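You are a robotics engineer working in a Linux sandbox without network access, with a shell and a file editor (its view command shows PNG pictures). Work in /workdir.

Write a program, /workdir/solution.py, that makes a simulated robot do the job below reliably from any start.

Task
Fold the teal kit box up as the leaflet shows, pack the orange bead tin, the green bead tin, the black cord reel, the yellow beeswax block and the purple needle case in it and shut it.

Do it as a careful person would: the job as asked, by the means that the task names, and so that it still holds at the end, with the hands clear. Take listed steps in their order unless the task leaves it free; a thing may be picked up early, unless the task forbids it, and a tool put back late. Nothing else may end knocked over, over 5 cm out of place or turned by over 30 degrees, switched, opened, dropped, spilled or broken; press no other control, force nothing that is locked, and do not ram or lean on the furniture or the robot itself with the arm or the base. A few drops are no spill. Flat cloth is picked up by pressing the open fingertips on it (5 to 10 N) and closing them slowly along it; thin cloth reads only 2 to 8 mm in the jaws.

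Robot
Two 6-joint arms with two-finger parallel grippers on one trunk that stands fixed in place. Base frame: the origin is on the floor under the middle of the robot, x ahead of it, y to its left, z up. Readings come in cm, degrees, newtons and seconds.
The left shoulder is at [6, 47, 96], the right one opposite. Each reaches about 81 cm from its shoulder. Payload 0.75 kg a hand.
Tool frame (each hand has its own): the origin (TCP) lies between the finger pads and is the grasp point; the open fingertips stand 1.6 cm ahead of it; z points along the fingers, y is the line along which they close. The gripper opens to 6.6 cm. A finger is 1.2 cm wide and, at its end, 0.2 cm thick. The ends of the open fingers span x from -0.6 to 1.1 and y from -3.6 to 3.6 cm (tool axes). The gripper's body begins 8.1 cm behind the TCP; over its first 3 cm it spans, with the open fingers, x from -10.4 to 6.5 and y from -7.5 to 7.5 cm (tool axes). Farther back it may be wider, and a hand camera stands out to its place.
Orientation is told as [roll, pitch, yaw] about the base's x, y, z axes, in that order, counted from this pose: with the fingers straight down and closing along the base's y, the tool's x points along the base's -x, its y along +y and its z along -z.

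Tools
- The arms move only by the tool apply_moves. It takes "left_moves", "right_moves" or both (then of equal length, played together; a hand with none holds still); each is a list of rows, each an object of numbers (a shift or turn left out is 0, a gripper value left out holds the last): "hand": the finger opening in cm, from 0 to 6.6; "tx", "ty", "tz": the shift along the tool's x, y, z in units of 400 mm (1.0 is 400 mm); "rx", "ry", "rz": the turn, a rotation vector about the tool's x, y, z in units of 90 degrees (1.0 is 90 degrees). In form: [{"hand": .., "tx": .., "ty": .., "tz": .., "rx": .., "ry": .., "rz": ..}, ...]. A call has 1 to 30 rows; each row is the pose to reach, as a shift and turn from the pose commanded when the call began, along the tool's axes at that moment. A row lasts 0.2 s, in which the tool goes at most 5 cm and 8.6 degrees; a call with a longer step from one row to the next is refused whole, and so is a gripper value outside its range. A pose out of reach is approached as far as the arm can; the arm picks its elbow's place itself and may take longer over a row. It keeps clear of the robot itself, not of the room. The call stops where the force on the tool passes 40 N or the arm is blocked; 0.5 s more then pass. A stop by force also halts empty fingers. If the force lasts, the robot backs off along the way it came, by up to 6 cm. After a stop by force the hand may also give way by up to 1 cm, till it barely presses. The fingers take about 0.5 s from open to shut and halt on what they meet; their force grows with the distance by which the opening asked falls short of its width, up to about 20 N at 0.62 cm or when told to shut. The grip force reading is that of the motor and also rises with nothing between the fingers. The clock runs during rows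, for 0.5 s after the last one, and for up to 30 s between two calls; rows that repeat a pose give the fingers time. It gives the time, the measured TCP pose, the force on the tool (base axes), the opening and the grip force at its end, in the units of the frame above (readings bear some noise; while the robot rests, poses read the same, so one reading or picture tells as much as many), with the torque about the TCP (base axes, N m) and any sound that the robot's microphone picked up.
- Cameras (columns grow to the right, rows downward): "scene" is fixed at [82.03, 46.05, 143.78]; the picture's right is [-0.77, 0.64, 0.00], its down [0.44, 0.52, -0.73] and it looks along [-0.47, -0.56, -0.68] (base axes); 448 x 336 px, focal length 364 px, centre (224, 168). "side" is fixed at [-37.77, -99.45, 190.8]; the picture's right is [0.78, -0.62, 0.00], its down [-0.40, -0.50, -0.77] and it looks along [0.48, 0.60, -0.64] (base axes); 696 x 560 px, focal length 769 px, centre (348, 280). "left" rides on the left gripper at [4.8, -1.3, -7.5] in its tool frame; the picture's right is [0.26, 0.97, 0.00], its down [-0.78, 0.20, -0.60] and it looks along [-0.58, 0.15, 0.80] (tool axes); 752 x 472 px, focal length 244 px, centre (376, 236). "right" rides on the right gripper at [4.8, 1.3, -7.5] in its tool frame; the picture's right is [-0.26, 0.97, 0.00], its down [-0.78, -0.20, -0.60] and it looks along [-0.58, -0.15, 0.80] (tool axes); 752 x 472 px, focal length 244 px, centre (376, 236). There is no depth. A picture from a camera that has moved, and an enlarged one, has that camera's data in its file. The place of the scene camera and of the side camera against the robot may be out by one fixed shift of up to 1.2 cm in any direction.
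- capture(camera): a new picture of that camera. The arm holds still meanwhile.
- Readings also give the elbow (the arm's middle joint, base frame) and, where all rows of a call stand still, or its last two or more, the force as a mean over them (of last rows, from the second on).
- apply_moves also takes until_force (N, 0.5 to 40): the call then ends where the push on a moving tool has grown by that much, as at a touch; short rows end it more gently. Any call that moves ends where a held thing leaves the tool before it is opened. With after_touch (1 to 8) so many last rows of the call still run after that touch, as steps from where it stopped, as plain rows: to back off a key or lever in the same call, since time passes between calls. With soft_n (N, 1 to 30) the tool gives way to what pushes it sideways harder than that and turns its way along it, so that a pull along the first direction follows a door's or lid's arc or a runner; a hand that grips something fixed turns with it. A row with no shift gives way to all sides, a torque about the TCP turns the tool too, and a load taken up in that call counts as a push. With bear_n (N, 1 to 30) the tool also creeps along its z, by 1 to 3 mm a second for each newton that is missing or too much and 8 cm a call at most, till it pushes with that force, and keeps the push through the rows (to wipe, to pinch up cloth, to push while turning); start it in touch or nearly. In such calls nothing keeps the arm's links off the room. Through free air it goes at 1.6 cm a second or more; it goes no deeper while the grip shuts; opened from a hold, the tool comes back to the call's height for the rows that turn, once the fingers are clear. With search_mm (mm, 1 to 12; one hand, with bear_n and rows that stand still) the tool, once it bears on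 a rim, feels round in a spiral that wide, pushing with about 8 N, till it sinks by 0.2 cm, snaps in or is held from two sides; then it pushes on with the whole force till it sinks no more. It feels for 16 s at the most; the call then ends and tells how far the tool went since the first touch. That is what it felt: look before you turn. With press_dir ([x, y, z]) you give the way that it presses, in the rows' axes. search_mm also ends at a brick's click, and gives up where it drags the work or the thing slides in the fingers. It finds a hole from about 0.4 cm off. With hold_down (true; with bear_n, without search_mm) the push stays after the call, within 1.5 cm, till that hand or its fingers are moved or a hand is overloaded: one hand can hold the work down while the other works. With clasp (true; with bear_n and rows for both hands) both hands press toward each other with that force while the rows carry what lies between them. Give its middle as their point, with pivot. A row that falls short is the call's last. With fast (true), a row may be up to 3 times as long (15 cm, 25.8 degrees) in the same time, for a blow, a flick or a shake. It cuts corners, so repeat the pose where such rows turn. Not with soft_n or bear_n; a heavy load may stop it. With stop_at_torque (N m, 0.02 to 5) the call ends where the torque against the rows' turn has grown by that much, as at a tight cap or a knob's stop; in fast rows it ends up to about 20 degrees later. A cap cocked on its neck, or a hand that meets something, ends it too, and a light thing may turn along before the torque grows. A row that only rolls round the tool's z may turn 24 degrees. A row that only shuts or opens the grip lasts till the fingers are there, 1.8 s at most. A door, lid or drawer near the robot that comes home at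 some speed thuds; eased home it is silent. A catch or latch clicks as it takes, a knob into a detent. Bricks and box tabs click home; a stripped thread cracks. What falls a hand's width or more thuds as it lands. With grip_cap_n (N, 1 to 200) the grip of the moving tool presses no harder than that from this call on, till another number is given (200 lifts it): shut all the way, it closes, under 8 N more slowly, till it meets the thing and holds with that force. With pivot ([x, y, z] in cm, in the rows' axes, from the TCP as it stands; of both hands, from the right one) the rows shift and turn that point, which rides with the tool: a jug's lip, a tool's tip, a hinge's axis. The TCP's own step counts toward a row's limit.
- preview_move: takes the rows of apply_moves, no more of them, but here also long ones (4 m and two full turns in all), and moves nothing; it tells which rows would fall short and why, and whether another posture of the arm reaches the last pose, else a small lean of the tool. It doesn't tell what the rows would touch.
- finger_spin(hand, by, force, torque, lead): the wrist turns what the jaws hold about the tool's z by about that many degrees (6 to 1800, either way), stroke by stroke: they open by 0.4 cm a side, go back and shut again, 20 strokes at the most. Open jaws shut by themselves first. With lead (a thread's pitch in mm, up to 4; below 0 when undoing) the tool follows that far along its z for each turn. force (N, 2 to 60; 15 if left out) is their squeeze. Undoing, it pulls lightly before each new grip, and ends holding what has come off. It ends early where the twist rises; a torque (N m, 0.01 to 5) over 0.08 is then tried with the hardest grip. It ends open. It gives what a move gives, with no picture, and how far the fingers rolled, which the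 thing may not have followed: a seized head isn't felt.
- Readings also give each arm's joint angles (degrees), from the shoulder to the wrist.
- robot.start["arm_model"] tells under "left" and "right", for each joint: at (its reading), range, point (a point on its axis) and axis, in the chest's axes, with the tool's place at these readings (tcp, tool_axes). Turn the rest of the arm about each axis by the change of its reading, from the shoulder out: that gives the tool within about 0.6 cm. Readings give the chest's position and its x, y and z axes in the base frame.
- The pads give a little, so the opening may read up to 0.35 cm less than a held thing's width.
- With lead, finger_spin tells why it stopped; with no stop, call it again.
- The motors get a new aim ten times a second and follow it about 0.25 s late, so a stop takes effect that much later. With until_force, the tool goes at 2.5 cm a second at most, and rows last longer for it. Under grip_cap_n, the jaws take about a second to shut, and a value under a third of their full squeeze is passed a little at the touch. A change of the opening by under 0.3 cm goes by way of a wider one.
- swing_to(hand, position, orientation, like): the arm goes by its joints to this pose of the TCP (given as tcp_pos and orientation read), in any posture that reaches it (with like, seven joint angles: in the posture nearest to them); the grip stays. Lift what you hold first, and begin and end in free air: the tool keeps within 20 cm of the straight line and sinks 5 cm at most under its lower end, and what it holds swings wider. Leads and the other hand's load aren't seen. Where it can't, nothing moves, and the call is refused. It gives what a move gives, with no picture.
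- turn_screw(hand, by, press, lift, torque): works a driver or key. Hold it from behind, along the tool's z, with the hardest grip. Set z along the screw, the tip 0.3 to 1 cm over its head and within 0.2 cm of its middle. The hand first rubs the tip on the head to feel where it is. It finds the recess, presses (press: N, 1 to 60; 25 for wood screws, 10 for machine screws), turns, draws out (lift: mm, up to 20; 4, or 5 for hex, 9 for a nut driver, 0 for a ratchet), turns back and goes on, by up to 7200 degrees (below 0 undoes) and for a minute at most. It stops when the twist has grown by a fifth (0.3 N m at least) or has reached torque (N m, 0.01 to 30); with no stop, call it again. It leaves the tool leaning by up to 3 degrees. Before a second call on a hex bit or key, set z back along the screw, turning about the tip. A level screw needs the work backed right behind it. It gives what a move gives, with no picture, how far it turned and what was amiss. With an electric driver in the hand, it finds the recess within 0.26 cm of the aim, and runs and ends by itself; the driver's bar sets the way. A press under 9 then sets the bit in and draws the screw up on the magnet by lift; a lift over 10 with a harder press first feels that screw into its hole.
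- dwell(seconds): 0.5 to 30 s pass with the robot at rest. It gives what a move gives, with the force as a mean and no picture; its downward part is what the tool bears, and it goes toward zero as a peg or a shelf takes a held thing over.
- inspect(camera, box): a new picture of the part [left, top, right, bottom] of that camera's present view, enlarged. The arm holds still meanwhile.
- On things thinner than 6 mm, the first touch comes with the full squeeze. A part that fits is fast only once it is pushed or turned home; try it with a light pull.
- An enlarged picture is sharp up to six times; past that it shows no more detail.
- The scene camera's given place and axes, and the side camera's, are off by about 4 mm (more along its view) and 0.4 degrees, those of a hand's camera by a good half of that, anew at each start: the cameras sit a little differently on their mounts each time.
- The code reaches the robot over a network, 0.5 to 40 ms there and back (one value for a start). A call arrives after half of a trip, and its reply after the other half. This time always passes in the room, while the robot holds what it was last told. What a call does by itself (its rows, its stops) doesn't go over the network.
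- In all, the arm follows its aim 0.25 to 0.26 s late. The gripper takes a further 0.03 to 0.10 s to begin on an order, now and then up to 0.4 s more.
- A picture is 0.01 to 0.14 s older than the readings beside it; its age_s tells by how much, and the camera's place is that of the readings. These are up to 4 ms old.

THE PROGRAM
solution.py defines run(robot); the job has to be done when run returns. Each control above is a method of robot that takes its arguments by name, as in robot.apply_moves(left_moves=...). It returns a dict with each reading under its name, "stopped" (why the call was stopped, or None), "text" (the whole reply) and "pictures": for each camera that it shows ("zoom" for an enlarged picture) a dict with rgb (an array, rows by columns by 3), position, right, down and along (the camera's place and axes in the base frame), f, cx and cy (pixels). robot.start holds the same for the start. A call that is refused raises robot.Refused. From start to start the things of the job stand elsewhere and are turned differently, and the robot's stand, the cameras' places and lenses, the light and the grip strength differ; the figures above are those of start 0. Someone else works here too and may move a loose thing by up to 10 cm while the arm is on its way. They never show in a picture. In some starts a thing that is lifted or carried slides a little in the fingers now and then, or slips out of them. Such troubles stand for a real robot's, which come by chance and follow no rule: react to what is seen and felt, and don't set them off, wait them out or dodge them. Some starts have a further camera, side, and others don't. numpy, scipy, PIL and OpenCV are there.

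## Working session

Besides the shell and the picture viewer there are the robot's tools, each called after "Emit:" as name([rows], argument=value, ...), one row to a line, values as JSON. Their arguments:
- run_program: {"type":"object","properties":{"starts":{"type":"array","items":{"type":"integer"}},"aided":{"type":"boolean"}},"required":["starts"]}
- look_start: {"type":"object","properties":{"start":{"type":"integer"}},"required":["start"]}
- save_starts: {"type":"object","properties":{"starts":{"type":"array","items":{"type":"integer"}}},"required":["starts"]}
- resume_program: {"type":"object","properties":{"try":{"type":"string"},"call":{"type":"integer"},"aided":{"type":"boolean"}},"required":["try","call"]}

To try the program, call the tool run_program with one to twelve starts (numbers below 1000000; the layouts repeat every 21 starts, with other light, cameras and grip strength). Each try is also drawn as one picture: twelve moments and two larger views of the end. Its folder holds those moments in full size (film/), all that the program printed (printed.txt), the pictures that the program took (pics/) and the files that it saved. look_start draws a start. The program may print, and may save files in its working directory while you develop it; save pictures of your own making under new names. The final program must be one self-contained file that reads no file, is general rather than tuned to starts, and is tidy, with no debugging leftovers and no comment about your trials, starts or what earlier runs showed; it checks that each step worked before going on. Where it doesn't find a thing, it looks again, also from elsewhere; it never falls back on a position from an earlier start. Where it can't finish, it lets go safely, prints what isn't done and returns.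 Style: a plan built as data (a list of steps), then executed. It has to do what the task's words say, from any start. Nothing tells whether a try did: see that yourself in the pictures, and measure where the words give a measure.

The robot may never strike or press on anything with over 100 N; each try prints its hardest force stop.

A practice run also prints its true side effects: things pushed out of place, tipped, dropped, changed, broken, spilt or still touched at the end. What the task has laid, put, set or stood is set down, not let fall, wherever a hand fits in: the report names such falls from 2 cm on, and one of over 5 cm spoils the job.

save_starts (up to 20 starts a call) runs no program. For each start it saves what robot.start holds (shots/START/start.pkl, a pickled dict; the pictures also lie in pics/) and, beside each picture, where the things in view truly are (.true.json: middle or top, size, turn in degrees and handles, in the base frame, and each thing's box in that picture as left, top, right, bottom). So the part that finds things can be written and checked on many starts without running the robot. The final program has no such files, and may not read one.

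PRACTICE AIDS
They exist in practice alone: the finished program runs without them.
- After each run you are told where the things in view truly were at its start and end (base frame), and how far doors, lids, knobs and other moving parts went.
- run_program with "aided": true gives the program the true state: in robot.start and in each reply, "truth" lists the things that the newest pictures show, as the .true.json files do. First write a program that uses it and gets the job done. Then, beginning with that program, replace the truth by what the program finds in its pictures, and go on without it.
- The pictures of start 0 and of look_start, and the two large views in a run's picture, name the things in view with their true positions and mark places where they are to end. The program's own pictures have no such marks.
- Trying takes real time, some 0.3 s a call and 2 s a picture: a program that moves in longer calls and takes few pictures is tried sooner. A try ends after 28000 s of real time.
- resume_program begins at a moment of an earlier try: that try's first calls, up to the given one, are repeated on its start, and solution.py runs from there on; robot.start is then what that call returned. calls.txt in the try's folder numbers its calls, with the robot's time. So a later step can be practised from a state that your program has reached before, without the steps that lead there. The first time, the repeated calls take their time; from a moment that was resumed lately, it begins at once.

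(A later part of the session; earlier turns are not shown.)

```bash
cd /workdir && cat src/e_job.py
```

```text
# ---------------------------------------------------------------- where the box can stand

GRID = np.mgrid[28:59:2, -2:47:2, -180:180:10]
PLACES = GRID.reshape(3, -1).T.astype(float)
PARKS = {'left': Way(np.array([28.0, 48, 108]), FINGERS_DOWN, ZERO),
         'right': Way(np.array([30.0, -46, 108]), FINGERS_DOWN, ZERO)}


def grid_links():
    """Pairs of neighbouring places, and how far the card shifts and turns between them."""
    cells, links = np.indices(GRID.shape[1:]).reshape(3, -1).T, []
    for step in np.mgrid[-1:2, -1:2, -1:2].reshape(3, -1).T[14:]:
        ends = cells + step
        ends[:, 2] %= GRID.shape[3]
        keep = np.flatnonzero(np.all((ends >= 0) & (ends < GRID.shape[1:]), 1))
        links.append((keep, np.ravel_multi_index(ends[keep].T, GRID.shape[1:]), np.tile(step * [2, 2, 2.5], (len(keep), 1))))
    return [np.concatenate(part) for part in zip(*links)]


LINKS = grid_links()


BALANCE, SLUGGISHNESS = np.array([0, 4.5]), 170
WORKPLACE = np.array([38.0, 12.0])


def handles(box):
    """Ways to take hold of the box at the origin: pinching a raised side, or pressing on the flat card."""
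    pinches, spots = [], [BALANCE]
    for side, sign in (('left', -1), ('right', 1)):
        if box[side + ' side'] > 45:
            spot = along_card((2.8, box[side + ' side']), face=0)
            pinches += [Way(on_table(((8.65 + spot[0]) * sign, 1), spot[1]), aim_tool(-UP, X * flip), grip=0) for flip in (1, -1)]
        elif box[side + ' side'] < 8:
            spots += [(10.7 * sign, -8.6), (10.7 * sign, 8.4)]
    return pinches + [Way(on_table(spot, CARD), aim_tool(-UP, Y * flip), grip=0.8)
                      for spot in spots for flip in (1, -1) if len(pinches) < 4]


def trailing(hold):
    """The links that flat card follows when it is dragged by one spot, and so trails behind it."""
    first, _, step = LINKS
    spot, spin = hold.point[:2], np.radians(step[:, 2] * 4)
    lever = spot - BALANCE
    arm = (lever @ [1, 1j]) * np.exp(1j * (np.radians(PLACES[first, 2]) + spin / 2))
    swing = np.imag(np.conj(arm) * (step[:, :2] @ [1, 1j])) + spin * (lever @ spot)
    return abs(swing / (lever @ lever + SLUGGISHNESS) - spin) < 0.035


# ---------------------------------------------------------------- the job

class Job:
    """What is known about the box, the things and the room, and the moves that all tasks share."""

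    def __init__(self, robot):
        self.robot, self.room = robot, Room()
        self.left, self.right = self.arms = Arm(robot, 'left'), Arm(robot, 'right')
        self.left.other, self.right.other = self.right, self.left
        self.box, self.things, self.views, self.maps = None, {}, [], {}
        self.parked, self.stuck = set(), set()
        self.active = self.left

    def note(self, *values):
        pass

    # ------------------------------------------------------------ getting about

    def travel(self, arm, way, alone=True):
        """Goes by the joints to a waypoint in free air, over the lowest arch that clears everything."""
        other = arm.other
        if alone and other.side not in self.parked:
            self.travel(other, PARKS[other.side], alone=False)
            self.parked.add(other.side)
        self.parked.discard(arm.side)
        self.active = arm
        first, last, routes = arm.joints, inverse(arm.side, way.tcp, way.rot)[0], []
        for before, after in ((0, 0), (0, 7), (7, 0), (7, 7), (0, 16), (16, 0), (16, 16), (28, 28)):
            corners = [first, first - np.radians(before) * np.eye(6)[1], last - np.radians(after) * np.eye(6)[1], last]
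            poses = [forward(arm.side, q)[:2] for q in densify(corners, 0.16)]
            room = self.room.clearance(arm.side, *map(np.array, zip(*poses)), self.box)
            spare = min(0, room.min() - min(2, room[0], room[-1]) + 0.3)
            routes.append((spare, [corners[i] for i, lift in ((1, before), (2, after)) if lift]))
            if spare == 0:
                break
        for q in max(routes, key=lambda route: route[0])[1]:
            arm.swing(Way(*forward(arm.side, q)[:2], ZERO))
        arm.swing(way._replace(grip=None, force=ZERO))

    def let_go(self):
        """Opens both hands where they are and lifts them clear."""
        for arm in self.arms:
            for _ in range(2):
                try:
                    if arm.side not in self.parked:
                        arm.rise(min(max(12, arm.way.point[2] - TABLE + 3), 25))
                    break
                except Trouble:
                    continue

    # ------------------------------------------------------------ looking

    def shoot(self, arm, points=None):
        if arm.width < WIDE - 0.2:
            arm.move(arm.way.opened(WIDE), hold=1)
        if points is None:
            return View(self.robot.capture(camera=arm.side)['pictures'][arm.side], arm)
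        return View(self.robot.inspect(camera=arm.side, box=zoom_box(arm, points))['pictures']['zoom'], arm)

    def visit(self, lookouts, score):
        """Goes to the best lookout that the arm finds a way to."""
        for _ in range(4):
            best = score.argmax()
            try:
                self.travel(lookouts.arm, lookouts.way(best))
                return best
            except Trouble:
                score = score - 9 * (norm(lookouts.joints - lookouts.joints[best], axis=1) < 0.5)
        raise Trouble(f'the {lookouts.arm.side} hand gets to no place to look from')

    def scan(self, arm, area, views, count):
        """Adds pictures until each point of an area has been seen twice from nearby, or for `count` times."""
        spots = area[np.linspace(0, len(area) - 1, 9).astype(int)]
        lookouts = Lookouts(arm, self.room, self.box, spots, (32, 42), (0, 22))
        sees = lookouts.sees(area) & (norm(area - lookouts.eyes[:, None], axis=2) < 48)
        for _ in range(count):
            seen = sum((np.isfinite(view.colours(area[None])[0, :, 0]) & (norm(area - view.eye, axis=1) < 48)
                        for view in views), np.zeros(len(area)))
            gain = sees @ np.clip(2 - seen, 0, 2) ** 2 / len(area)
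            if gain.max() < 0.04:
                break
            self.visit(lookouts, gain - 0.02 * lookouts.effort)
            views.append(self.shoot(arm))

    @staticmethod
    def match_blank(guesses, view):
        """The best fit of the flat blank to one picture whose camera may be well off."""
        fits = []
        for guess in guesses:
            box = refine(guess, [view], guess.state, FLAT_DOUBT, (2.5, 1.6, 0.8, 0.4, 0.2, 0.15), wobble=LOOSE_CAMERA)[0]
            found, due = agreement(box, [view])
            fits.append((found.sum() - 0.4 * due.sum(), found.sum() / max(due.sum(), 60), box, view.match(box, 0.15)))
            view.wobble = np.zeros(6)
            view.pose_camera()
        return max(fits, key=lambda fit: fit[0])[1:]

    def find_blank(self):
        """Finds the flat blank, from high above the table."""
        area = grid_points((22, -10), (11, 15), 4, 0).reshape(-1, 3)
        lookouts = Lookouts(self.left, self.room, None, [on_table((43, y)) for y in (6, 16, 26)], (48,), (0, 15, 25))
        score = lookouts.sees(area).mean(1) - 0.1 * lookouts.effort
        for _ in range(5):
            used = self.visit(lookouts, score)
            view, scene = self.shoot(self.left), View(self.robot.capture(camera='scene')['pictures']['scene'])
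            guesses = search(Box([42, 18] + [0] * (STATE - 2)), [view, scene], 20)
            share, box, match = self.match_blank([fine for guess in guesses for fine in search(guess, [view], 4, 0)], view)
            if share > 0.65:
                return box, match
            score -= 0.5 * (norm(lookouts.joints - lookouts.joints[used], axis=1) < 1)
        raise Trouble("the flat box isn't to be seen")

    def calibrate(self):
        """Learns the arms' zero errors and the cameras' seats from varied pictures of the blank."""
        self.box, first = self.find_blank()
        matches, points = [first], self.box.points(EDGES[::12])
        spots = [self.box.at(x, y) for x, y in ((0, 5), (-9, -6), (9, -6), (-8, 17), (8, 17))]
        for arm, distances, slants in ((self.left, (22, 30), (0, 20, 35)), (self.right, (24, 32, 42), (0, 20, 35, 50))):
            lookouts = Lookouts(arm, self.room, self.box, spots, distances, slants)
            worth = lookouts.sees(points).mean(1) / norm(lookouts.eyes - points.mean(0), axis=1)
            novelty, chosen = np.full(len(worth), 2.0), []
            for _ in range(7):
                chosen.append((worth * novelty).argmax())
                novelty = np.minimum(novelty, norm((lookouts.joints - lookouts.joints[chosen[-1]]) * [2, 2, 2, 1.3, 1.6, 0.6], axis=1))
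            for i in sorted(chosen, key=lambda i: -lookouts.joints[i, 5] * np.sign(arm.joints[5])):
                self.visit(lookouts, -norm(lookouts.joints - lookouts.joints[i], axis=1))
                view = self.shoot(arm)
                share, _, match = self.match_blank(search(self.box, [view], 8, 10), view)
                matches += [match] * int(share > 0.6)
            if sum(match.view.arm is arm for match in matches) < 3:
                raise Trouble(f"the {arm.side} hand's camera doesn't make out the box")
        for scale in (3, 1, 0.3, 0.08):
            self.box = adjust(self.box, matches, self.box.state, FLAT_DOUBT, scale, arms=self.arms)[0]
        for arm in self.arms:
            arm.take_stock()
        self.views = [match.view for match in matches]

    def survey(self):
        """Calibrates, maps the table and finds the five things."""
        self.calibrate()
        self.scan(self.right, grid_points((25, -26), (11, 11), 4, 0).reshape(-1, 3), self.views, 4)
        self.scan(self.left, grid_points((28, 18), (12, 10), 4, 0).reshape(-1, 3), self.views, 2)
        self.room.chart(self.views, self.box)
        self.spot(THINGS, self.views)
        for thing in THINGS:
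            if thing not in self.things:
                self.seek(thing)
        self.rightmost = min(place[1] for place in self.things.values())

    def spot(self, things, views):
        """Notes where these things show in the pictures, and tells whether all of them did."""
        top = TopView(views, MAP_POINTS + UP * 1.9, self.room.bare(self.box))
        allowed = (self.room.to_clutter > 1.5) & (MAP_POINTS[..., 0] > 20) & (MAP_POINTS[..., 1] > -32)
        spots = {thing: spot_thing(thing, top, allowed) for thing in things}
        for thing, spot in spots.items():
            if spot is not None:
                like = top.like(thing) * (norm(top.points[..., :2] - spot, axis=2) < thing.radius + 0.3)
                offsets = (top.points[..., :2] - spot) @ [1, 1j]
                self.things[thing] = np.array([*spot, np.degrees(np.angle(np.sum(like * offsets ** 2))) / 2])
        return all(spot is not None for spot in spots.values())

    def seek(self, thing):
        """Looks for a thing round where it was last seen, then all over the table."""
        middles = [self.things[thing][:2]] * (thing in self.things) + [(42, -10), (42, 12), (42, 32), (38, 52)]
        for middle in middles:
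            views = []
            area = grid_points(np.subtract(middle, 16), (9, 9), 4, 0).reshape(-1, 3)
            self.scan(self.left if middle[1] > 5 else self.right, area[(area[:, 0] > 22) & (area[:, 0] < 66)], views, 3)
            if views and self.spot([thing], views):
                return
        raise Trouble(f"the {thing.name} isn't to be found")

    def look(self, expected=None):
        """Fits the model to new pictures; the creases that were worked on may be far from what is expected."""
        expected = expected or {}
        prior = self.box.folded(expected)
        for _ in range(3):
            if self.look_near(prior, list(expected)):
                return
            views = [self.views[-1], View(self.robot.capture(camera='scene')['pictures']['scene'])]
            guesses = [fine for guess in search(prior, views, 24, count=4) for fine in search(guess, views[:1], 4, 10, 1)]
            fits = [fit_box(guess, views[:1], self.doubt(guess, list(expected)))[0] for guess in guesses]
            prior = prior.moved(max(fits, key=lambda fit: merit(fit, views[:1])).place)
        raise Trouble("the box can't be made out")

    @staticmethod
    def doubt(box, worked, bent=3):
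        """How far each part of the state may be off."""
        doubt = {name: bent if box[name] > 20 else 3 if abs(box[name]) > 0.5 or bent > 3 else 0.05 for name in NAMES[1:]}
        doubt.update({name: (40, 9)[name == 'inner wall'] for name in worked})
        if box['front wall'] > UPRIGHT:
            doubt.update({'wall top': 1, 'inner wall': 1})
        return np.array([3, 3, 10, *doubt.values()], float)

    def look_near(self, prior, worked):
        """Takes pictures of where the box should be until the model fits them; False if it never does."""
        moved = CARRIED[EDGE_PANEL][:, [NAMES.index(name) for name in worked]].any(1)
        outline, focus = prior.points(EDGES[::10]), prior.points(EDGES[moved | ~moved.any()][::4])
        lookouts = Lookouts(self.left, self.room, prior, [outline.mean(0), (outline.mean(0) + focus.mean(0)) / 2], (30, 37), (0, 17, 32))
        score = (lookouts.sees(outline).mean(1) + lookouts.sees(focus).mean(1) - 0.07 * lookouts.effort
                 - 0.006 * norm(lookouts.eyes - focus.mean(0), axis=1) - 0.5 * lookouts.sights[:, 2])
        self.views = []
        for count in range(4):
            used = self.visit(lookouts, score)
            score -= 0.6 * (lookouts.sights @ lookouts.sights[used] > cos(26))
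            self.views = self.views[-2:] + [self.shoot(self.left, outline if count < 2 else None)]
            fits = [fit_box(prior, self.views, self.doubt(prior, worked))]
            if fits[0][2] < 0.8:
                fits += [fit_box(guess, self.views, self.doubt(prior, worked, (3, 9)[count > 1]))
                         for start in [prior] + [self.box] * (count > 0) for guess in search(start, self.views, 12, 30, 1)]
            box, spread, share = max(fits, key=lambda fit: merit(fit[0], self.views))
            self.note('look', count, share, spread[[SLOT[name] for name in worked]])
            if share > 0.8 - 0.07 * count and all(spread[SLOT[name]] < 1.2 + 2 * count for name in worked if name in SEEN_WELL):
                self.box = box.folded(LOCKED) if box['front wall'] > UPRIGHT else box
                return True
        return False

    # ------------------------------------------------------------ moving the box

    def loose_things(self):
        return [thing for thing in self.things if not self.inside(thing)]

    def inside(self, thing):
        x, y, _ = (on_table(self.things[thing]) - self.box.origin) @ self.box.axes
        return abs(x) < 7.3 and -4.4 < y < 4.8

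    def gaps(self, points, places):
        """How far each loose thing is from the low ones of these points, at each place of the box."""
< truncated lines 279-290 >
...ved(ZERO)
        return np.array([np.min([self.room.leeway_at(side, ways, places) for side, ways in task.course(box, choice).items()]
                                + [np.full(len(places), 9.0)], 0) for choice in task.choices])

    def workspace(self, task):
        """The card, the hands' low parts in a task and what else it needs free, for the box at the origin."""
        box = self.box.moved(ZERO)
        hands = [way.tcp + WHOLE_HAND @ way.rot.T for ways in task.course(box, task.choices[0]).values() for way in ways]
        return np.concatenate([box.points(FACES), task.KEEP_FREE, *[hand[hand[:, 2] < TABLE + 3] for hand in hands]])

    def ready(self, task):
        here = self.box.place[None]
        return (self.fitness(task, self.box, here).max() > 0.3 and self.room.gap_at(self.box, here)[0] > -1.5
                and self.crowding(self.workspace(task), here)[0] < 40)

    def choose_route(self, tasks):
        """The cheapest way to a place that suits the next tasks: its first hold and stretch, and all its places."""
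        box, count = self.box, len(PLACES)
        gap = self.room.gap_at(box, PLACES)
        toll = (1 + 25 * np.clip(1.5 - gap, 0, 9) + 1.5 * self.crowding(box.moved(ZERO).points(FACES), PLACES)
                + 9 * np.clip(self.rightmost + 4 - PLACES[:, 1], 0, 9))
        holds, links, starts = [(arm, hold) for arm in self.arms for hold in handles(box)], [], []
        here = norm(wrap(PLACES - box.place) * [1, 1, 0.25], axis=1)
        for k, (arm, hold) in enumerate(holds):
            held = self.room.leeway_at(arm.side, [hold, hold.shifted(UP * 6)], np.vstack([PLACES, box.place])) > 0.6
            usable = held[LINKS[0]] & held[LINKS[1]] & (trailing(hold) if hold.grip else True)
            first, last, step = (part[usable] for part in LINKS)
            length = norm(step * [1, 1, 2 if hold.grip else 1], axis=1) * (1 + (arm is self.right))
            links.append((first + k * count, last + k * count, length * (toll[first] + toll[last]) / 4))
            cells = np.flatnonzero(held[:-1])
            links.append((cells + k * count, cells + len(holds) * count, np.full(len(cells), 22.0)))
            if held[-1] and here[cells].min() < 4:
                starts.append(k * count + cells[here[cells].argmin()])
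        if not starts:
            raise Trouble('the box is out of reach')
        first, last, cost = (np.concatenate(part) for part in zip(*links))
        graph = sparse.csr_matrix((cost, (first, last)), shape=(count * (len(holds) + 1),) * 2)
        costs, sources, _ = csgraph.dijkstra(graph, False, starts, return_predecessors=True, min_only=True)
        worth, still = np.zeros(count), np.ones(count, bool)
        for i, task in enumerate(tasks[:7]):
            if task not in self.maps:
                self.maps[task] = np.minimum(self.fitness(task, box, PLACES).max(0), self.room.gap_at(box, PLACES) + 0.5)
            still &= self.maps[task] > (1.2 if i else 0.8)
            worth += still * (22 + 3 * np.minimum(self.maps[task], 3)) * bool(task.course(box, 1))
            box = box.folded(task.outcome)
        worth += (14 * np.minimum(self.maps[tasks[0]], 3) - 1e4 * (self.maps[tasks[0]] <= 0.8) - 3 * toll
                  - 18 * self.crowding(self.workspace(tasks[0]), PLACES))
        totals = costs - np.tile(worth, len(holds) + 1)
        nodes = [totals.argmin()]
        if totals[nodes[0]] > 5e3:
            raise Trouble(f'there is no room to work on the {tasks[0].name}')
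        while sources[nodes[0]] >= 0:
            nodes.insert(0, sources[nodes[0]])
        self.note('route', PLACES[nodes[-1] % count], self.maps[tasks[0]][nodes[-1] % count], costs[nodes[-1]], len({node // count for node in nodes}))
        holds_used, cells = np.divmod(nodes, count)
        return *holds[holds_used[0]], PLACES[cells[np.cumprod(holds_used == holds_used[0]) > 0]], PLACES[cells]

    def slide(self, arm, hold, places):
        """Slides the box through places."""
        first = hold.placed(self.box.place)
        path = [hold.placed(place) for place in places[min(1, len(places) - 1):]]
        self.travel(arm, first.shifted(UP * 7))
        if hold.grip:
            arm.settle(first.shifted(UP * 1.2), within=0.3, tries=1)
            arm.move(first, step=0.5)
            arm.bear(first, press=7, hold=3)
            arm.bear(*path, press=7, hold=3)
            self.note('dragged', hold.point[:2], places[-1], path[-1].point - arm.where().point)
            arm.bear(path[-1].shifted((path[-1].point - arm.where().point) * [1, 1, 0]), press=7, hold=3)
            arm.way = arm.where()
        else:
            arm.move(first.shifted(UP * 4).opened(4.5), first.opened(4.5), hold=1)
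            arm.move(first, hold=2)
            if arm.width < 0.08:
                return arm.rise(9)
            arm.move(*[way.shifted(UP * 0.15) for way in [first] + path], angle=7)
            arm.move(path[-1], hold=1)
            arm.move(path[-1].opened(4.5), hold=1)
        arm.rise(9)
        packed = [thing for thing in self.things if self.inside(thing)]
        before, self.box = self.box, self.box.moved(places[-1])
        for thing in packed:
            self.things[thing][:2] = self.box.at(*(on_table(self.things[thing]) - before.origin) @ before.axes)[:2]

    def clear_away(self, task, places):
        """Puts aside what is in the way of the box at these places and of the task at the last; tells if anything was."""
        card, workspace = self.box.moved(ZERO).points(FACES), self.workspace(task)
        uses = [(card, place) for place in places[2:]] + [(workspace, places[-1])]
        blocking = {thing: None for points, place in uses for thing, gap in self.gaps(points, place[None]).items() if gap < 0.9}
        taken = np.concatenate([points @ turn(UP * place[2]).T + place * [1, 1, 0] for points, place in [(card, self.box.place)] + uses])
        for thing in blocking:
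            if thing in self.stuck:
                raise Trouble(f"the {thing.name} is in the box's way")
            spots = self.free_spots(thing, taken)
            spots[:, 3] += 0.5 * abs(norm(spots[:, :2] - WORKPLACE, axis=1) - task.ASIDE)
            self.note('aside', thing.name, len(spots))
            if not self.transfer(thing, spots, 0):
                self.stuck.add(thing)
        return bool(blocking)

    def make_ready(self, tasks):
        """Brings the box to a place where the first task can be done, and tells how to do it there."""
        task, self.stuck = tasks[0], set()
        for _ in range(14):
            if not self.ready(task):
                arm, hold, stretch, route = self.choose_route(tasks)
                if not self.clear_away(task, route):
                    self.slide(arm, hold, stretch)
                    self.stuck = set()
            elif not self.clear_away(task, self.box.place[None]):
                return task.choices[self.fitness(task, self.box, self.box.place[None]).argmax()]
            self.look()
        raise Trouble(f"the box doesn't get to a place for the {task.name}")

    # ------------------------------------------------------------ moving the things

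    def free_spots(self, thing, taken):
        """Places on the table for a thing, as rows of x, y, direction and cost."""
        spots = grid_points((29, self.rightmost), (13, int((66 - self.rightmost) / 2.5)), 2.5, 0).reshape(-1, 3)
        others = np.array([on_table(place) for other, place in self.things.items() if other is not thing])
        room = np.minimum.reduce([distance_to(spots, taken) - 1, distance_to(spots, others) - 1.5,
                                  lookup(self.room.to_clutter, spots) - 1]) - thing.radius
        return np.array([(x, y, angle, -min(spare, 4)) for (x, y, _), spare in zip(spots, room) if spare > 1.5
                         for angle in range(0, 360, 45)]).reshape(-1, 4)

    def grasps(self, thing, arm):
        """Ways to grasp the thing where it lies, for the thing at the origin, each with its cost."""
        place = self.things[thing]
        others = [(on_table(spot), other.radius * 0.9) for other, spot in self.things.items() if other is not thing]
        card, options = self.box.points(FACES), []
        low_card = card[card[:, 2] < TABLE + 6]
        for closing in range(0, 360, 15 if thing.length == thing.width else 90):
            across = thing.width if closing % 180 else thing.length
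            opening = min(WIDE, across + 2)
            tips = on_table(place) + np.outer([1, -1], level(place[2] + closing)) * (opening / 2 + 0.4)
            room = min(distance_to(tips, low_card).min() - 0.5, *[norm(tips - at, axis=1).min() - radius for at, radius in others])
            for lean in (0, -12, 12, -24, 24, -35, 35):
                way = Way(on_table(ZERO, 0.55 + 0.6 * abs(sin(lean))), turn(level(closing) * lean) @ aim_tool(-UP, level(closing)), grip=opening)
                spare = self.room.leeway_at(arm.side, [way, way.shifted(UP * 7)], place[None])[0]
                if spare > 0.4:
                    options.append((abs(lean) / 8 + 4 * (across > thing.width) - min(spare, 2.5) - 3 * min(room, 1.5), closing, way))
        return options

    def choose_transfer(self, thing, targets, floor):
        """The arm, the grasp and the target for the cheapest way of moving a thing to one of the targets."""
        options, place, card = [], self.things[thing], self.box.points(EDGES)
        for arm in self.arms:
            grasps = sorted(self.grasps(thing, arm), key=lambda option: option[0])
            for cost, closing, way in grasps[:None if floor else 12]:
                places = targets[:, :3] - UP * (closing + 90 if thing.length == thing.width else 0)
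                spare = self.room.leeway_at(arm.side, [way, way.shifted(UP * 6)], places)
                costs = cost + targets[:, 3] - np.minimum(spare, 2.5) + abs(wrap(places[:, 2] - place[2])) / 120
                if not (floor and closing % 180 == 0 and thing.length != thing.width):
                    options += [(costs[i] + (arm is self.right), arm, way, places[i]) for i in np.argsort(costs) if spare[i] > 0.4][:6]
        for _, arm, way, target in sorted(options, key=lambda option: option[0])[:150]:
            for height, above, beside in [(5.4, 0.45, 0.3)] if floor else [(3.0, 1.2, 1.5), (6.2, 1.2, 1.5)]:
                ends = [way.shifted(UP * height).placed(spot) for spot in (place, target)]
                path = between(*ends, 1.5, 20)
                room = self.room.clearance(arm.side, np.array([w.tcp for w in path]), np.array([w.rot for w in path]), self.box, 0)
                high = np.vstack([card[card[:, 2] > TABLE + height - above], ZERO])
                if room.min() > -0.1 and distance_to(np.array([w.point for w in path]), high).min() > thing.radius + beside:
                    return arm, way, target, height
        return None

    def transfer(self, thing, targets, floor):
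        """Moves a thing to the best of some targets; False if no hand can get it to any of them."""
        for count in range(5):
            choice = self.choose_transfer(thing, targets, floor) if len(targets) else None
            if not choice:
                return False
            arm, way, target, height = choice
            before = self.things[thing]
            self.travel(arm, way.placed(before).shifted(UP * 7))
            view = self.shoot(arm)
            seen = measure_thing(thing, view, before[:2], self.room.bare(self.box))
            self.note('measured', arm.side, before, seen, target)
            if seen is None:
                in_view = self.spot([thing], [view])
                if not in_view:
                    self.seek(thing)
                if not (in_view and count):
                    continue
                seen = self.things[thing]
            seen[2] = before[2] + wrap(seen[2] - before[2], 90) * (thing.length != thing.width)
            self.things[thing] = seen
            if norm(seen[:2] - before[:2]) < 1.5 and abs(seen[2] - before[2]) < 20:
                break
        else:
            raise Trouble(f"the {thing.name} can't be made out")
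        self.carry(arm, thing, way.placed(self.things[thing]), way.placed(target).shifted(UP * floor), height - floor)
        self.things[thing] = target.copy()
        return True

    def carry(self, arm, thing, pick, put, height):
        """Picks a thing up, carries it low and sets it down."""
        arm.settle(pick.shifted(UP * 2.6), within=0.15)
        arm.move(pick, step=1, hold=1)
        arm.move(pick.opened(0), hold=3, grip_cap_n=12)
        width, above = arm.width, put.shifted(UP * height).opened(0)
        for way in (None, pick._replace(point=np.append(pick.point[:2], above.point[2]), grip=0), above):
            if way:
                arm.move(way, step=2.2)
            self.note('carry', arm.width)
            if not thing.width - 0.5 < arm.width < thing.length + 0.3:
                raise Trouble(f"the {thing.name} isn't in the hand")
        arm.settle(above, within=0.15)
        arm.move(put.opened(0), step=1, hold=2)
        arm.move(put.opened(width + 0.9), hold=2, grip_cap_n=200)
        arm.move(put.shifted(UP * 6).opened(None))
        arm.rise(10)

    # ------------------------------------------------------------ carrying out the plan

    def attempt(self, tasks):
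        """One go at the first of the tasks, and a look at what came of it."""
        task = tasks[0]
        try:
            choice = self.make_ready(tasks)
            expected = task.attempt(self, choice) or {}
        except Trouble as trouble:
            print(f'{task.name}: {trouble}')
            self.let_go()
            expected = {}
        self.look({name: expected.get(name, self.box[name]) for name in task.outcome})
        if isinstance(task, Pack) and not self.spot([task.thing], self.views):
            self.seek(task.thing)

    def carry_out(self, tasks, later):
        """Works on a step's tasks, the handiest first, until all are done."""
        tries = {task: task.tries for task in tasks}
        while pending := [task for task in tasks if not task.done(self)]:
            pending.sort(key=lambda task: (tries[task] == task.tries, not self.ready(task)))
            if not tries[pending[0]]:
                raise Trouble(f"the {pending[0].name} doesn't stay as it should")
            tries[pending[0]] -= 1
            self.attempt(pending + later)


FLAT_DOUBT = np.array([20, 20, 30] + [0.01] * (STATE - 3))
LOOSE_CAMERA = np.array([2, 2, 2, 0.06, 0.06, 0.06])
SEEN_WELL = [name for name in NAMES if name not in ('wall top', 'inner wall', 'flap')]


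def run(robot):
    job, plan = Job(robot), make_plan()
    try:
        job.survey()
        while plan:
            job.carry_out(plan[0][1], [task for _, tasks in plan[1:] for task in tasks])
            plan.pop(0)
    except Trouble as trouble:
        print(f'Stopped, because {trouble}. Not done: ' + '; '.join(text for text, _ in plan) + '.')
        job.let_go()
```

```bash
cd /workdir && cat src/a_core.py; cat dev/harness.py
```

```text
"""Folds a flat mailer box, packs five things in it and shuts it.

The left hand folds; the right hand steadies the box and fetches far things. A model of the
box (its place and the angle of every crease) is fitted to the hand cameras' pictures after
each step, and a step is repeated until the model shows that it is done.
Lengths are in cm, angles in degrees (joint angles in radians), forces in newtons.
"""
import re
from typing import NamedTuple

import cv2
import numpy as np
from scipy import ndimage, sparse
from scipy.sparse import csgraph
from scipy.spatial import KDTree
from scipy.spatial.transform import Rotation

# ---------------------------------------------------------------- geometry

TABLE = 74.0
CARD = 0.28
X, Y, UP = np.eye(3)
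ZERO = np.zeros(3)
norm = np.linalg.norm


class Trouble(Exception):
    """A step can't be carried out as things stand."""


def sin(angle):
    return np.sin(np.radians(angle))


def cos(angle):
    return np.cos(np.radians(angle))


def heading(angle):
    return np.array([cos(angle), sin(angle)])


def bearing(vector):
    return np.degrees(np.arctan2(vector[1], vector[0]))


def wrap(angle, half=180.0):
    return (angle + half) % (2 * half) - half


def turn(vector):
    """Rotation matrices of rotation vectors in degrees."""
    return Rotation.from_rotvec(np.radians(vector)).as_matrix()


def turn_between(first, second):
    """The rotation vector, in the first frame's axes, that leads to the second."""
    return np.degrees(Rotation.from_matrix(first.T @ second).as_rotvec())


def aim_tool(along, closing):
    """Tool axes with the fingers along one direction, closing along another."""
    z = along / norm(along)
    y = closing - z * (closing @ z)
    y = y / norm(y)
    return np.column_stack([np.cross(y, z), y, z])


def level(angle):
    return np.array([cos(angle), sin(angle), 0])


def on_table(place, height=0.0):
    return np.array([place[0], place[1], TABLE + height])


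def densify(table, steps):
    """Rows between those of a table, so that no column changes by more than its step."""
    table, rows = np.array(table, float), []
    for first, last in zip(table, table[1:]):
        count = int(np.ceil(max(abs(last - first) / steps)))
        rows += list(np.linspace(first, last, count + 1)[:-1])
    return rows + [table[-1]]


# ---------------------------------------------------------------- the arms

SHOULDER = {'left': np.array([6.0, 47, 96]), 'right': np.array([6.0, -47, 96])}
UPPER_ARM = np.array([5.955, 0, 30])
FOREARM = 30.0
HAND = 19.97
FLANGE = np.array([[0, 0, 1.0], [0, 1, 0], [-1, 0, 0]])
FINGERS_DOWN = np.diag([-1.0, 1, -1])
JOINT_LOW = np.radians([-172, -101, 5, -172, 12, -172])
JOINT_HIGH = np.radians([172, 68, 175, 172, 124, 172])
JOINT_STIFFNESS = np.array([80, 160, 240, 60, 200, 10.0])
JOINT_FRICTION = np.radians([0.27, 0.79, 0.44, 0.13, 0.1, 0.32])
JOINT_SAG = np.radians([0, 0.17, 0.18, 1.1, 0.3, 0])
TIP = 1.69
TIPS = UP * TIP
WIDE = 6.6


def forward(side, q):
    """TCP, tool axes, and a point and the direction of each joint's axis."""
    frames = [np.eye(3)]
    for axis, angle in zip((UP, Y, Y, X, Y, X), np.degrees(q) - [0, 0, 90, 0, 0, 0]):
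        frames.append(frames[-1] @ turn(axis * angle))
    shoulder = SHOULDER[side]
    elbow = shoulder + frames[2] @ UPPER_ARM
    wrist = elbow + frames[3][:, 0] * FOREARM
    axes = np.array([frame[:, i] for frame, i in zip(frames, (2, 1, 1, 0, 1, 0))])
    points = np.array([shoulder, shoulder, elbow, wrist, wrist, wrist])
    return wrist + frames[6][:, 0] * HAND, frames[6] @ FLANGE, points, axes


def inverse(side, tcp, rot):
    """Joint angles and the wrist's distance from the shoulder, for one pose or many."""
    w = tcp - rot[..., 2] * HAND - SHOULDER[side]
    upper, slant = norm(UPPER_ARM), np.arctan2(UPPER_ARM[0], UPPER_ARM[2])
    stretch = norm(w, axis=-1)
    d = np.clip(stretch, 5, upper + FOREARM - 0.01)
    waist = np.arctan2(w[..., 1], w[..., 0])
    lift = (np.arctan2(norm(w[..., :2], axis=-1), w[..., 2]) - slant
            - np.arccos((upper ** 2 + d ** 2 - FOREARM ** 2) / (2 * upper * d)))
    elbow = np.pi + slant - np.arccos((upper ** 2 + FOREARM ** 2 - d ** 2) / (2 * upper * FOREARM))
    forearm = Rotation.from_euler('ZY', np.stack([waist, lift + elbow - np.pi / 2], -1)).as_matrix()
    m = np.swapaxes(forearm, -1, -2) @ rot @ FLANGE.T
    return np.stack([waist, lift, elbow, np.arctan2(m[..., 1, 0], -m[..., 2, 0]),
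                     np.arccos(np.clip(m[..., 0, 0], -1, 1)),
                     np.arctan2(m[..., 0, 1], m[..., 0, 2])], -1), stretch


class Way(NamedTuple):
    """A waypoint: the point `tip` of the tool is at `point` and pushes with `force`."""
    point: np.ndarray
    rot: np.ndarray
    tip: np.ndarray = TIPS
    grip: float = None
    force: np.ndarray = ZERO

    @property
    def tcp(self):
        return self.point - self.rot @ self.tip

    def shifted(self, by):
        return self._replace(point=self.point + by)

    def pushing(self, force):
        return self._replace(force=force)

    def opened(self, grip):
        return self._replace(grip=grip)

    def placed(self, place):
        """This waypoint when what it belongs to is moved from the origin to (x, y, yaw)."""
        axes = turn(UP * place[2])
        return self._replace(point=axes @ self.point + [place[0], place[1], 0], rot=axes @ self.rot)


def between(first, last, step, angle):
    """Evenly spaced waypoints that lead from one to another."""
    start = first.tcp + first.rot @ last.tip
    spin = turn_between(first.rot, last.rot)
    count = int(np.ceil(max(norm(last.point - start) / step, norm(spin) / angle,
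                            norm(last.force - first.force) / 6, 0.5)))
    return [Way(start + (last.point - start) * t, first.rot @ turn(spin * t), last.tip, last.grip,
                first.force + (last.force - first.force) * t)
            for t in np.arange(1, count + 1) / count]


class Arm:
    """One arm, driven in true coordinates: zero errors, sag, friction and give are allowed for."""

    def __init__(self, robot, side):
        self.robot, self.side, self.reply = robot, side, robot.start
        self.signs = np.array([-1, 1, 1, -1, 1, -1]) if side == 'left' else np.ones(6)
        self.errors = np.zeros(12)  # six joint zeros, then the camera's shift and turn
        self.heard, self.grip, self.other = [], WIDE, None
        tcp, rot = self.read_pose()
        picture = robot.start['pictures'][side]
        self.mount = rot.T @ (picture['position'] - tcp), rot.T @ camera_axes(picture)
        self.take_stock()

    def read_pose(self):
        angles = self.reply[self.side + '_orientation']
        rot = Rotation.from_euler('xyz', angles, degrees=True).as_matrix() @ FINGERS_DOWN
        return np.array(self.reply[self.side + '_tcp_pos']), rot

    @property
    def joints(self):
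        return inverse(self.side, *self.read_pose())[0] + self.errors[:6]

    @property
    def width(self):
        return self.reply[self.side + '_gripper_width']

    @property
    def squeeze(self):
        return self.reply[self.side + '_gripper_force']

    def where(self, tip=TIPS):
        """The waypoint at which the tool really is."""
        tcp, rot = forward(self.side, self.joints)[:2]
        return Way(tcp + rot @ tip, rot, tip)

    def take_stock(self):
        """Starts anew from the measured pose, as the robot does after a stop."""
        self.way, self.goal, self.sent = self.where(), self.joints, Way(*self.read_pose(), ZERO)
        self.sliding, self.trim = np.zeros(6), np.zeros(6)

    def command(self, way, follow=True):
        """The pose to order so that the tool comes to rest at this waypoint."""
        q = inverse(self.side, way.tcp, way.rot)[0] + self.trim
        _, rot, points, axes = forward(self.side, q)
        torque = np.sum(axes * np.cross(way.point - points, way.force), 1) / 100
        if follow:
            self.sliding = np.clip(self.sliding + wrap(np.degrees(q - self.goal)) / 0.15, -1, 1)
            if norm(way.force) > 1:
                self.sliding[1:3] = np.clip(torque[1:3] / 0.6, -1, 1)
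        self.goal = q
        masses = ((0.8, (points[1] + points[2]) / 2, 2), (0.7, 0.45 * points[2] + 0.55 * points[3], 3),
                  (0.75, points[3] + rot @ [-1, 0, 7], 6))
        weight = sum(mass * np.sum(axes * np.cross(centre - points, -UP), 1) * (np.arange(6) < carriers)
                     for mass, centre, carriers in masses) * 0.0981
        order = (q - self.errors[:6] + JOINT_FRICTION * self.sliding - JOINT_SAG * weight
                 + torque / JOINT_STIFFNESS)
        return Way(*forward(self.side, order)[:2], ZERO, way.grip)

    def call(self, name, **arguments):
        self.reply = getattr(self.robot, name)(**arguments)
        self.heard.append(str(self.reply.get('heard')))
        return self.reply['stopped']

    def swing(self, way):
        """Goes by the joints to a waypoint in free air."""
        self.goal, self.trim = self.joints, np.zeros(6)
        order = self.command(way)
        angles = Rotation.from_matrix(order.rot @ FINGERS_DOWN).as_euler('xyz', degrees=True)
        like = np.degrees(np.insert(self.goal * self.signs, 2, 0))
        try:
            stopped = self.call('swing_to', hand=self.side, position=order.point.tolist(),
                                orientation=angles.tolist(), like=like.tolist())
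        except self.robot.Refused as refusal:
            self.take_stock()
            raise Trouble(f'the {self.side} arm finds no way: {refusal}')
        self.way, self.sent = way, order
        if stopped:
            self.take_stock()
            raise Trouble(stopped)

    def send(self, orders, **options):
        """Plays ordered poses as rows; a stop because the jaws lost touch is no mishap."""
        steps, last = [], self.sent
        for order in orders:
            steps += between(last, order, 4.7, 8.2)
            last = order
        while steps:
            rows, batch, steps = [], steps[:30], steps[30:]
            for order in batch:
                shift = self.sent.rot.T @ (order.point - self.sent.point) / 40
                spin = turn_between(self.sent.rot, order.rot) / 90
                rows.append(dict(zip(('tx', 'ty', 'tz', 'rx', 'ry', 'rz'), map(float, (*shift, *spin)))))
                if order.grip is not None and abs(order.grip - self.grip) > 0.3 * (0 < order.grip < WIDE):
                    self.grip = rows[-1]['hand'] = float(np.clip(order.grip, 0, WIDE))
            if 'bear_n' in options:
                options.update(press_dir=(self.sent.rot.T @ -UP).tolist(), hold_down=True)
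            stopped = self.call('apply_moves', **{self.side + '_moves': rows}, **options)
            self.sent = batch[-1]
            if stopped:
                row, self.grip, self.other.reply = re.search(r'row (\d+)', stopped), np.inf, self.reply
                if not (row and 'held thing' in stopped):
                    self.take_stock()
                    self.other.take_stock()
                    raise Trouble(stopped)
                self.other.sent = Way(*self.other.read_pose(), ZERO)
                if norm(self.other.way.force) > 1:
                    self.other.send([self.other.command(self.other.way, False)])
                self.sent, rest = Way(*self.read_pose(), ZERO), batch[int(row[1]) - 1:] + steps
                if 'bear_n' in options:
                    rest = [order.shifted(UP * (self.sent.point - rest[0].point)[2]) for order in rest + rest[-1:] * 3]
                steps = between(self.sent, rest[0], 4.7, 8.2) + rest[1:]

    def spread(self, ways, step, angle):
        path = []
        for way in ways:
            path += between(path[-1] if path else self.way, way, step, angle)
        return path

    def move(self, *ways, hold=0, step=2.5, angle=6, **options):
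        """Follows waypoints in straight lines and stays for `hold` more rows."""
        path = self.spread(ways, step, angle)
        orders = [self.command(way) for way in path]
        self.way = path[-1]
        self.send(orders + orders[-1:] * hold, **options)

    def bear(self, *ways, press, pull=ZERO, hold=0, **options):
        """Follows waypoints while the robot keeps the tool pressed down with a set force."""
        before, force = self.way.force, pull - UP * press
        path = self.spread([way.pushing(before) for way in ways], 3, 6)
        path += path[-1:] * hold
        orders = []
        for i, way in enumerate(path):
            plain = self.command(way, False)
            order = self.command(way.pushing(before + (force - before) * min(1, (i + 1) / min(3, len(path)))), False)
            orders.append(order.shifted(UP * (plain.point - order.point + (plain.rot - order.rot) @ way.tip)[2]))
        self.send(orders, bear_n=press, **options)
        last = path[-1]
        self.way = last.shifted(UP * (self.where(last.tip).point - last.point)[2]).pushing(force)
        self.sent = self.command(self.way)

    def settle(self, *ways, within=0.1, tries=3, **options):
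        """Moves to a waypoint, then corrects what the readings show to be left over."""
        self.move(*ways, hold=1, **options)
        way = self.way
        for _ in range(tries):
            if norm(way.point - self.where(way.tip).point) < within:
                break
            left_over = inverse(self.side, way.tcp, way.rot)[0] - self.joints
            self.trim = np.clip(self.trim + 0.8 * left_over, -0.05, 0.05)
            self.move(way, hold=1)

    def rise(self, height):
        """Lets go, lifts the fingertips to this height over the table and opens the hand."""
        way = self.way.pushing(ZERO).opened(min(WIDE, self.width + 0.9))
        lift = max(0, TABLE + height - way.point[2])
        self.move(way, way.shifted(UP * lift * 0.7), way.shifted(UP * lift).opened(WIDE),
                  step=3, hold=1, grip_cap_n=200)

    def wait(self, seconds):
        self.call('dwell', seconds=seconds)


def camera_axes(picture):
    axes = np.column_stack([picture['right'], picture['down'], picture['along']])
    return Rotation.from_matrix(axes).as_matrix()



# ---- development harness
import time as _time, pickle as _pickle, base64 as _b64, traceback as _tb, zlib as _zlib
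SHORT=dict(zip(NAMES[1:],'FW WT IW BW LID FL LS LF LB LW RS RF RB RW'.split()))
def _f(v):
    if isinstance(v,np.ndarray): return str(np.round(v,2).tolist()).replace(' ','')
    return '%.2f'%v if isinstance(v,(float,np.floating)) else str(v)
class Spy:
    def __init__(s,r): s.r,s.start,s.Refused,s.n,s.T,s.t,s.pics=r,r.start,r.Refused,CALL0[0],{},r.start.get('time',0),0; s.eat(r.start)
    def eat(s,rep):
        s.t=rep.get('time',s.t)
        for t in rep.get('truth',[]): s.T[t['name'].replace('teal kit box ','').replace('lid wing','wing').replace('lid flap','flap')]=t
    def __getattr__(s,name):
        def f(**k):
            s.n+=1; rep=getattr(s.r,name)(**k); s.eat(rep)
            if rep.get('stopped'): LOG.append('  STOP '+rep['stopped'][:130])
            if rep.get('heard'): LOG.append('  heard '+str(rep['heard']))
            return rep
        return f
LOG=[]; CALL0=[0]
def _true(spy,names=None):
    T=spy.T
    if 'teal kit box' not in T: return ''
    b=T['teal kit box']; return ' '.join('%s%.0f'%(v,T[k]['now']) for k,v in SHORT.items() if k in T and (k in names if names else abs(T[k]['now'])>1))+' @%.1f,%.1f,%.0f t%.0f'%(*b['centre'][:2],b['yaw'],b['tilt'])
def _note(s,*v):
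    a=s.active; names=list(getattr(s,'cur',Task).outcome)
    if names and names[0] in('wall top','front wall'): names=['front wall','wall top','inner wall','left side','right side','left front ear','right front ear']
    if names and names[0] in('back wall',): names=['back wall','lid','flap']
    LOG.append('  %d %s w%.2f g%.0f F%.0f/%.0f | %s'%(s.robot.n,' '.join(map(_f,v)),a.width,a.squeeze,a.reply[a.side+'_contact_force'][2],a.reply[('left','right')[a.side=='left']+'_contact_force'][2],_true(s.robot,names or ['x'])))
    open('log.txt','w').write('\n'.join(LOG))
Job.note=_note
def _state(job,plan):
    return dict(err=[a.errors for a in job.arms],box=job.box.state,things={t.name:p for t,p in job.things.items()},parked=job.parked,rightmost=job.rightmost,
        clutter=_zlib.compress(np.packbits(job.room.to_clutter==0).tobytes()),edge=job.room.far_edge[0].astype(np.float16),table=job.room.table.astype(np.float16),step=len(plan),mount=[a.mount for a in job.arms],sent=[tuple(a.sent) for a in job.arms])
def _restore(job,plan,c):
    for a,e,m,sent in zip(job.arms,c['err'],c['mount'],c['sent']): a.errors=e; a.mount=m; a.take_stock(); a.sent=Way(*sent)
    job.box=Box(c['box']); job.things={t:c['things'][t.name] for t in THINGS}; job.parked=c['parked']; job.rightmost=c['rightmost']
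    m=np.unpackbits(np.frombuffer(_zlib.decompress(c['clutter']),np.uint8))[:MAP_SHAPE[0]*MAP_SHAPE[1]].reshape(MAP_SHAPE)>0
    job.room.to_clutter=ndimage.distance_transform_edt(~m)*MAP_CELL; job.room.far_edge=np.tile(c['edge'].astype(float),(MAP_SHAPE[0],1)); job.room.table=c['table'].astype(float)
    del plan[:len(plan)-c['step']]
_attempt=Job.attempt
def _att(job,tasks):
    job.cur=tasks[0]; LOG.append('# %s call %d t=%.0f'%(tasks[0].name,job.robot.n,job.robot.t))
    open('ck_%d.pkl'%job.robot.n,'wb').write(_pickle.dumps(_state(job,job.plan)))
    try: _attempt(job,tasks)
    finally:
        LOG.append('= est '+' '.join('%s%.0f'%(v,job.box[k]) for k,v in SHORT.items() if abs(job.box[k])>1)+' @%.1f,%.1f,%.0f'%tuple(job.box.place)); LOG.append('= tru '+_true(job.robot))
        SUM.append(SHORT.get(tasks[0].name,tasks[0].name.split()[0])+('%.0f'%job.box[tasks[0].name] if tasks[0].name in SHORT else '+' if tasks[0].done(job) else '-')); job.note('end')
    if _time.time()-T0>LIMIT: raise Trouble('dev time limit')
Job.attempt=_att
SUM=[]; T0=_time.time()
def print(*a): LOG.append('! '+' '.join(map(str,a))[:300]); SUM.append('!')
def run(robot):
    import builtins
    CK=None
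    if robot.start.get('time',0)>5:
        CALL0[0],CK=CKS[min(CKS,key=lambda T:abs(T-robot.start['time']))]
        c=_pickle.loads(_b64.b64decode(CK)); robot.start['pictures']={s:dict(position=ZERO,right=X,down=Y,along=UP) for s in SHOULDER}
    job,plan=Job(Spy(robot)),make_plan(); job.plan=plan
    try:
        if CK: _restore(job,plan,c)
        else:
            job.survey(); T=job.robot.T
            LOG.append('survey '+_f(job.box.place)+' '+_true(job.robot)+' '+' '.join(_f(p[:2]-T[t.name]['centre'][:2]) for t,p in job.things.items() if t.name in T))
            cv2.imwrite('map.png',(np.exp(TopView(job.views,MAP_POINTS,job.room.bare(job.box)).light)*120*(1+0*MAP_POINTS[...,0])+100*(job.room.to_clutter==0))[::-1,::-1].clip(0,255).astype(np.uint8))
        while plan and len(make_plan())-len(plan)<STOP:
            job.carry_out(plan[0][1],[t for _,ts in plan[1:] for t in ts]); plan.pop(0)
        open('ck_%d.pkl'%job.robot.n,'wb').write(_pickle.dumps(_state(job,plan))); LOG.append('# fin call %d t=%.0f'%(job.robot.n,job.robot.t))
    except Trouble as e: LOG.append('TROUBLE %s'%e); SUM.append('TROUBLE %s'%str(e)[:80]); job.let_go()
    except Exception: LOG.append(_tb.format_exc()); SUM.append('CRASH '+_tb.format_exc()[-200:])
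    open('log.txt','w').write('\n'.join(LOG))
    builtins.print(*SUM,'| calls',job.robot.n,'t %.0f real %.0f cpu %.0f'%(job.robot.t,_time.time()-T0,_time.process_time()))
```

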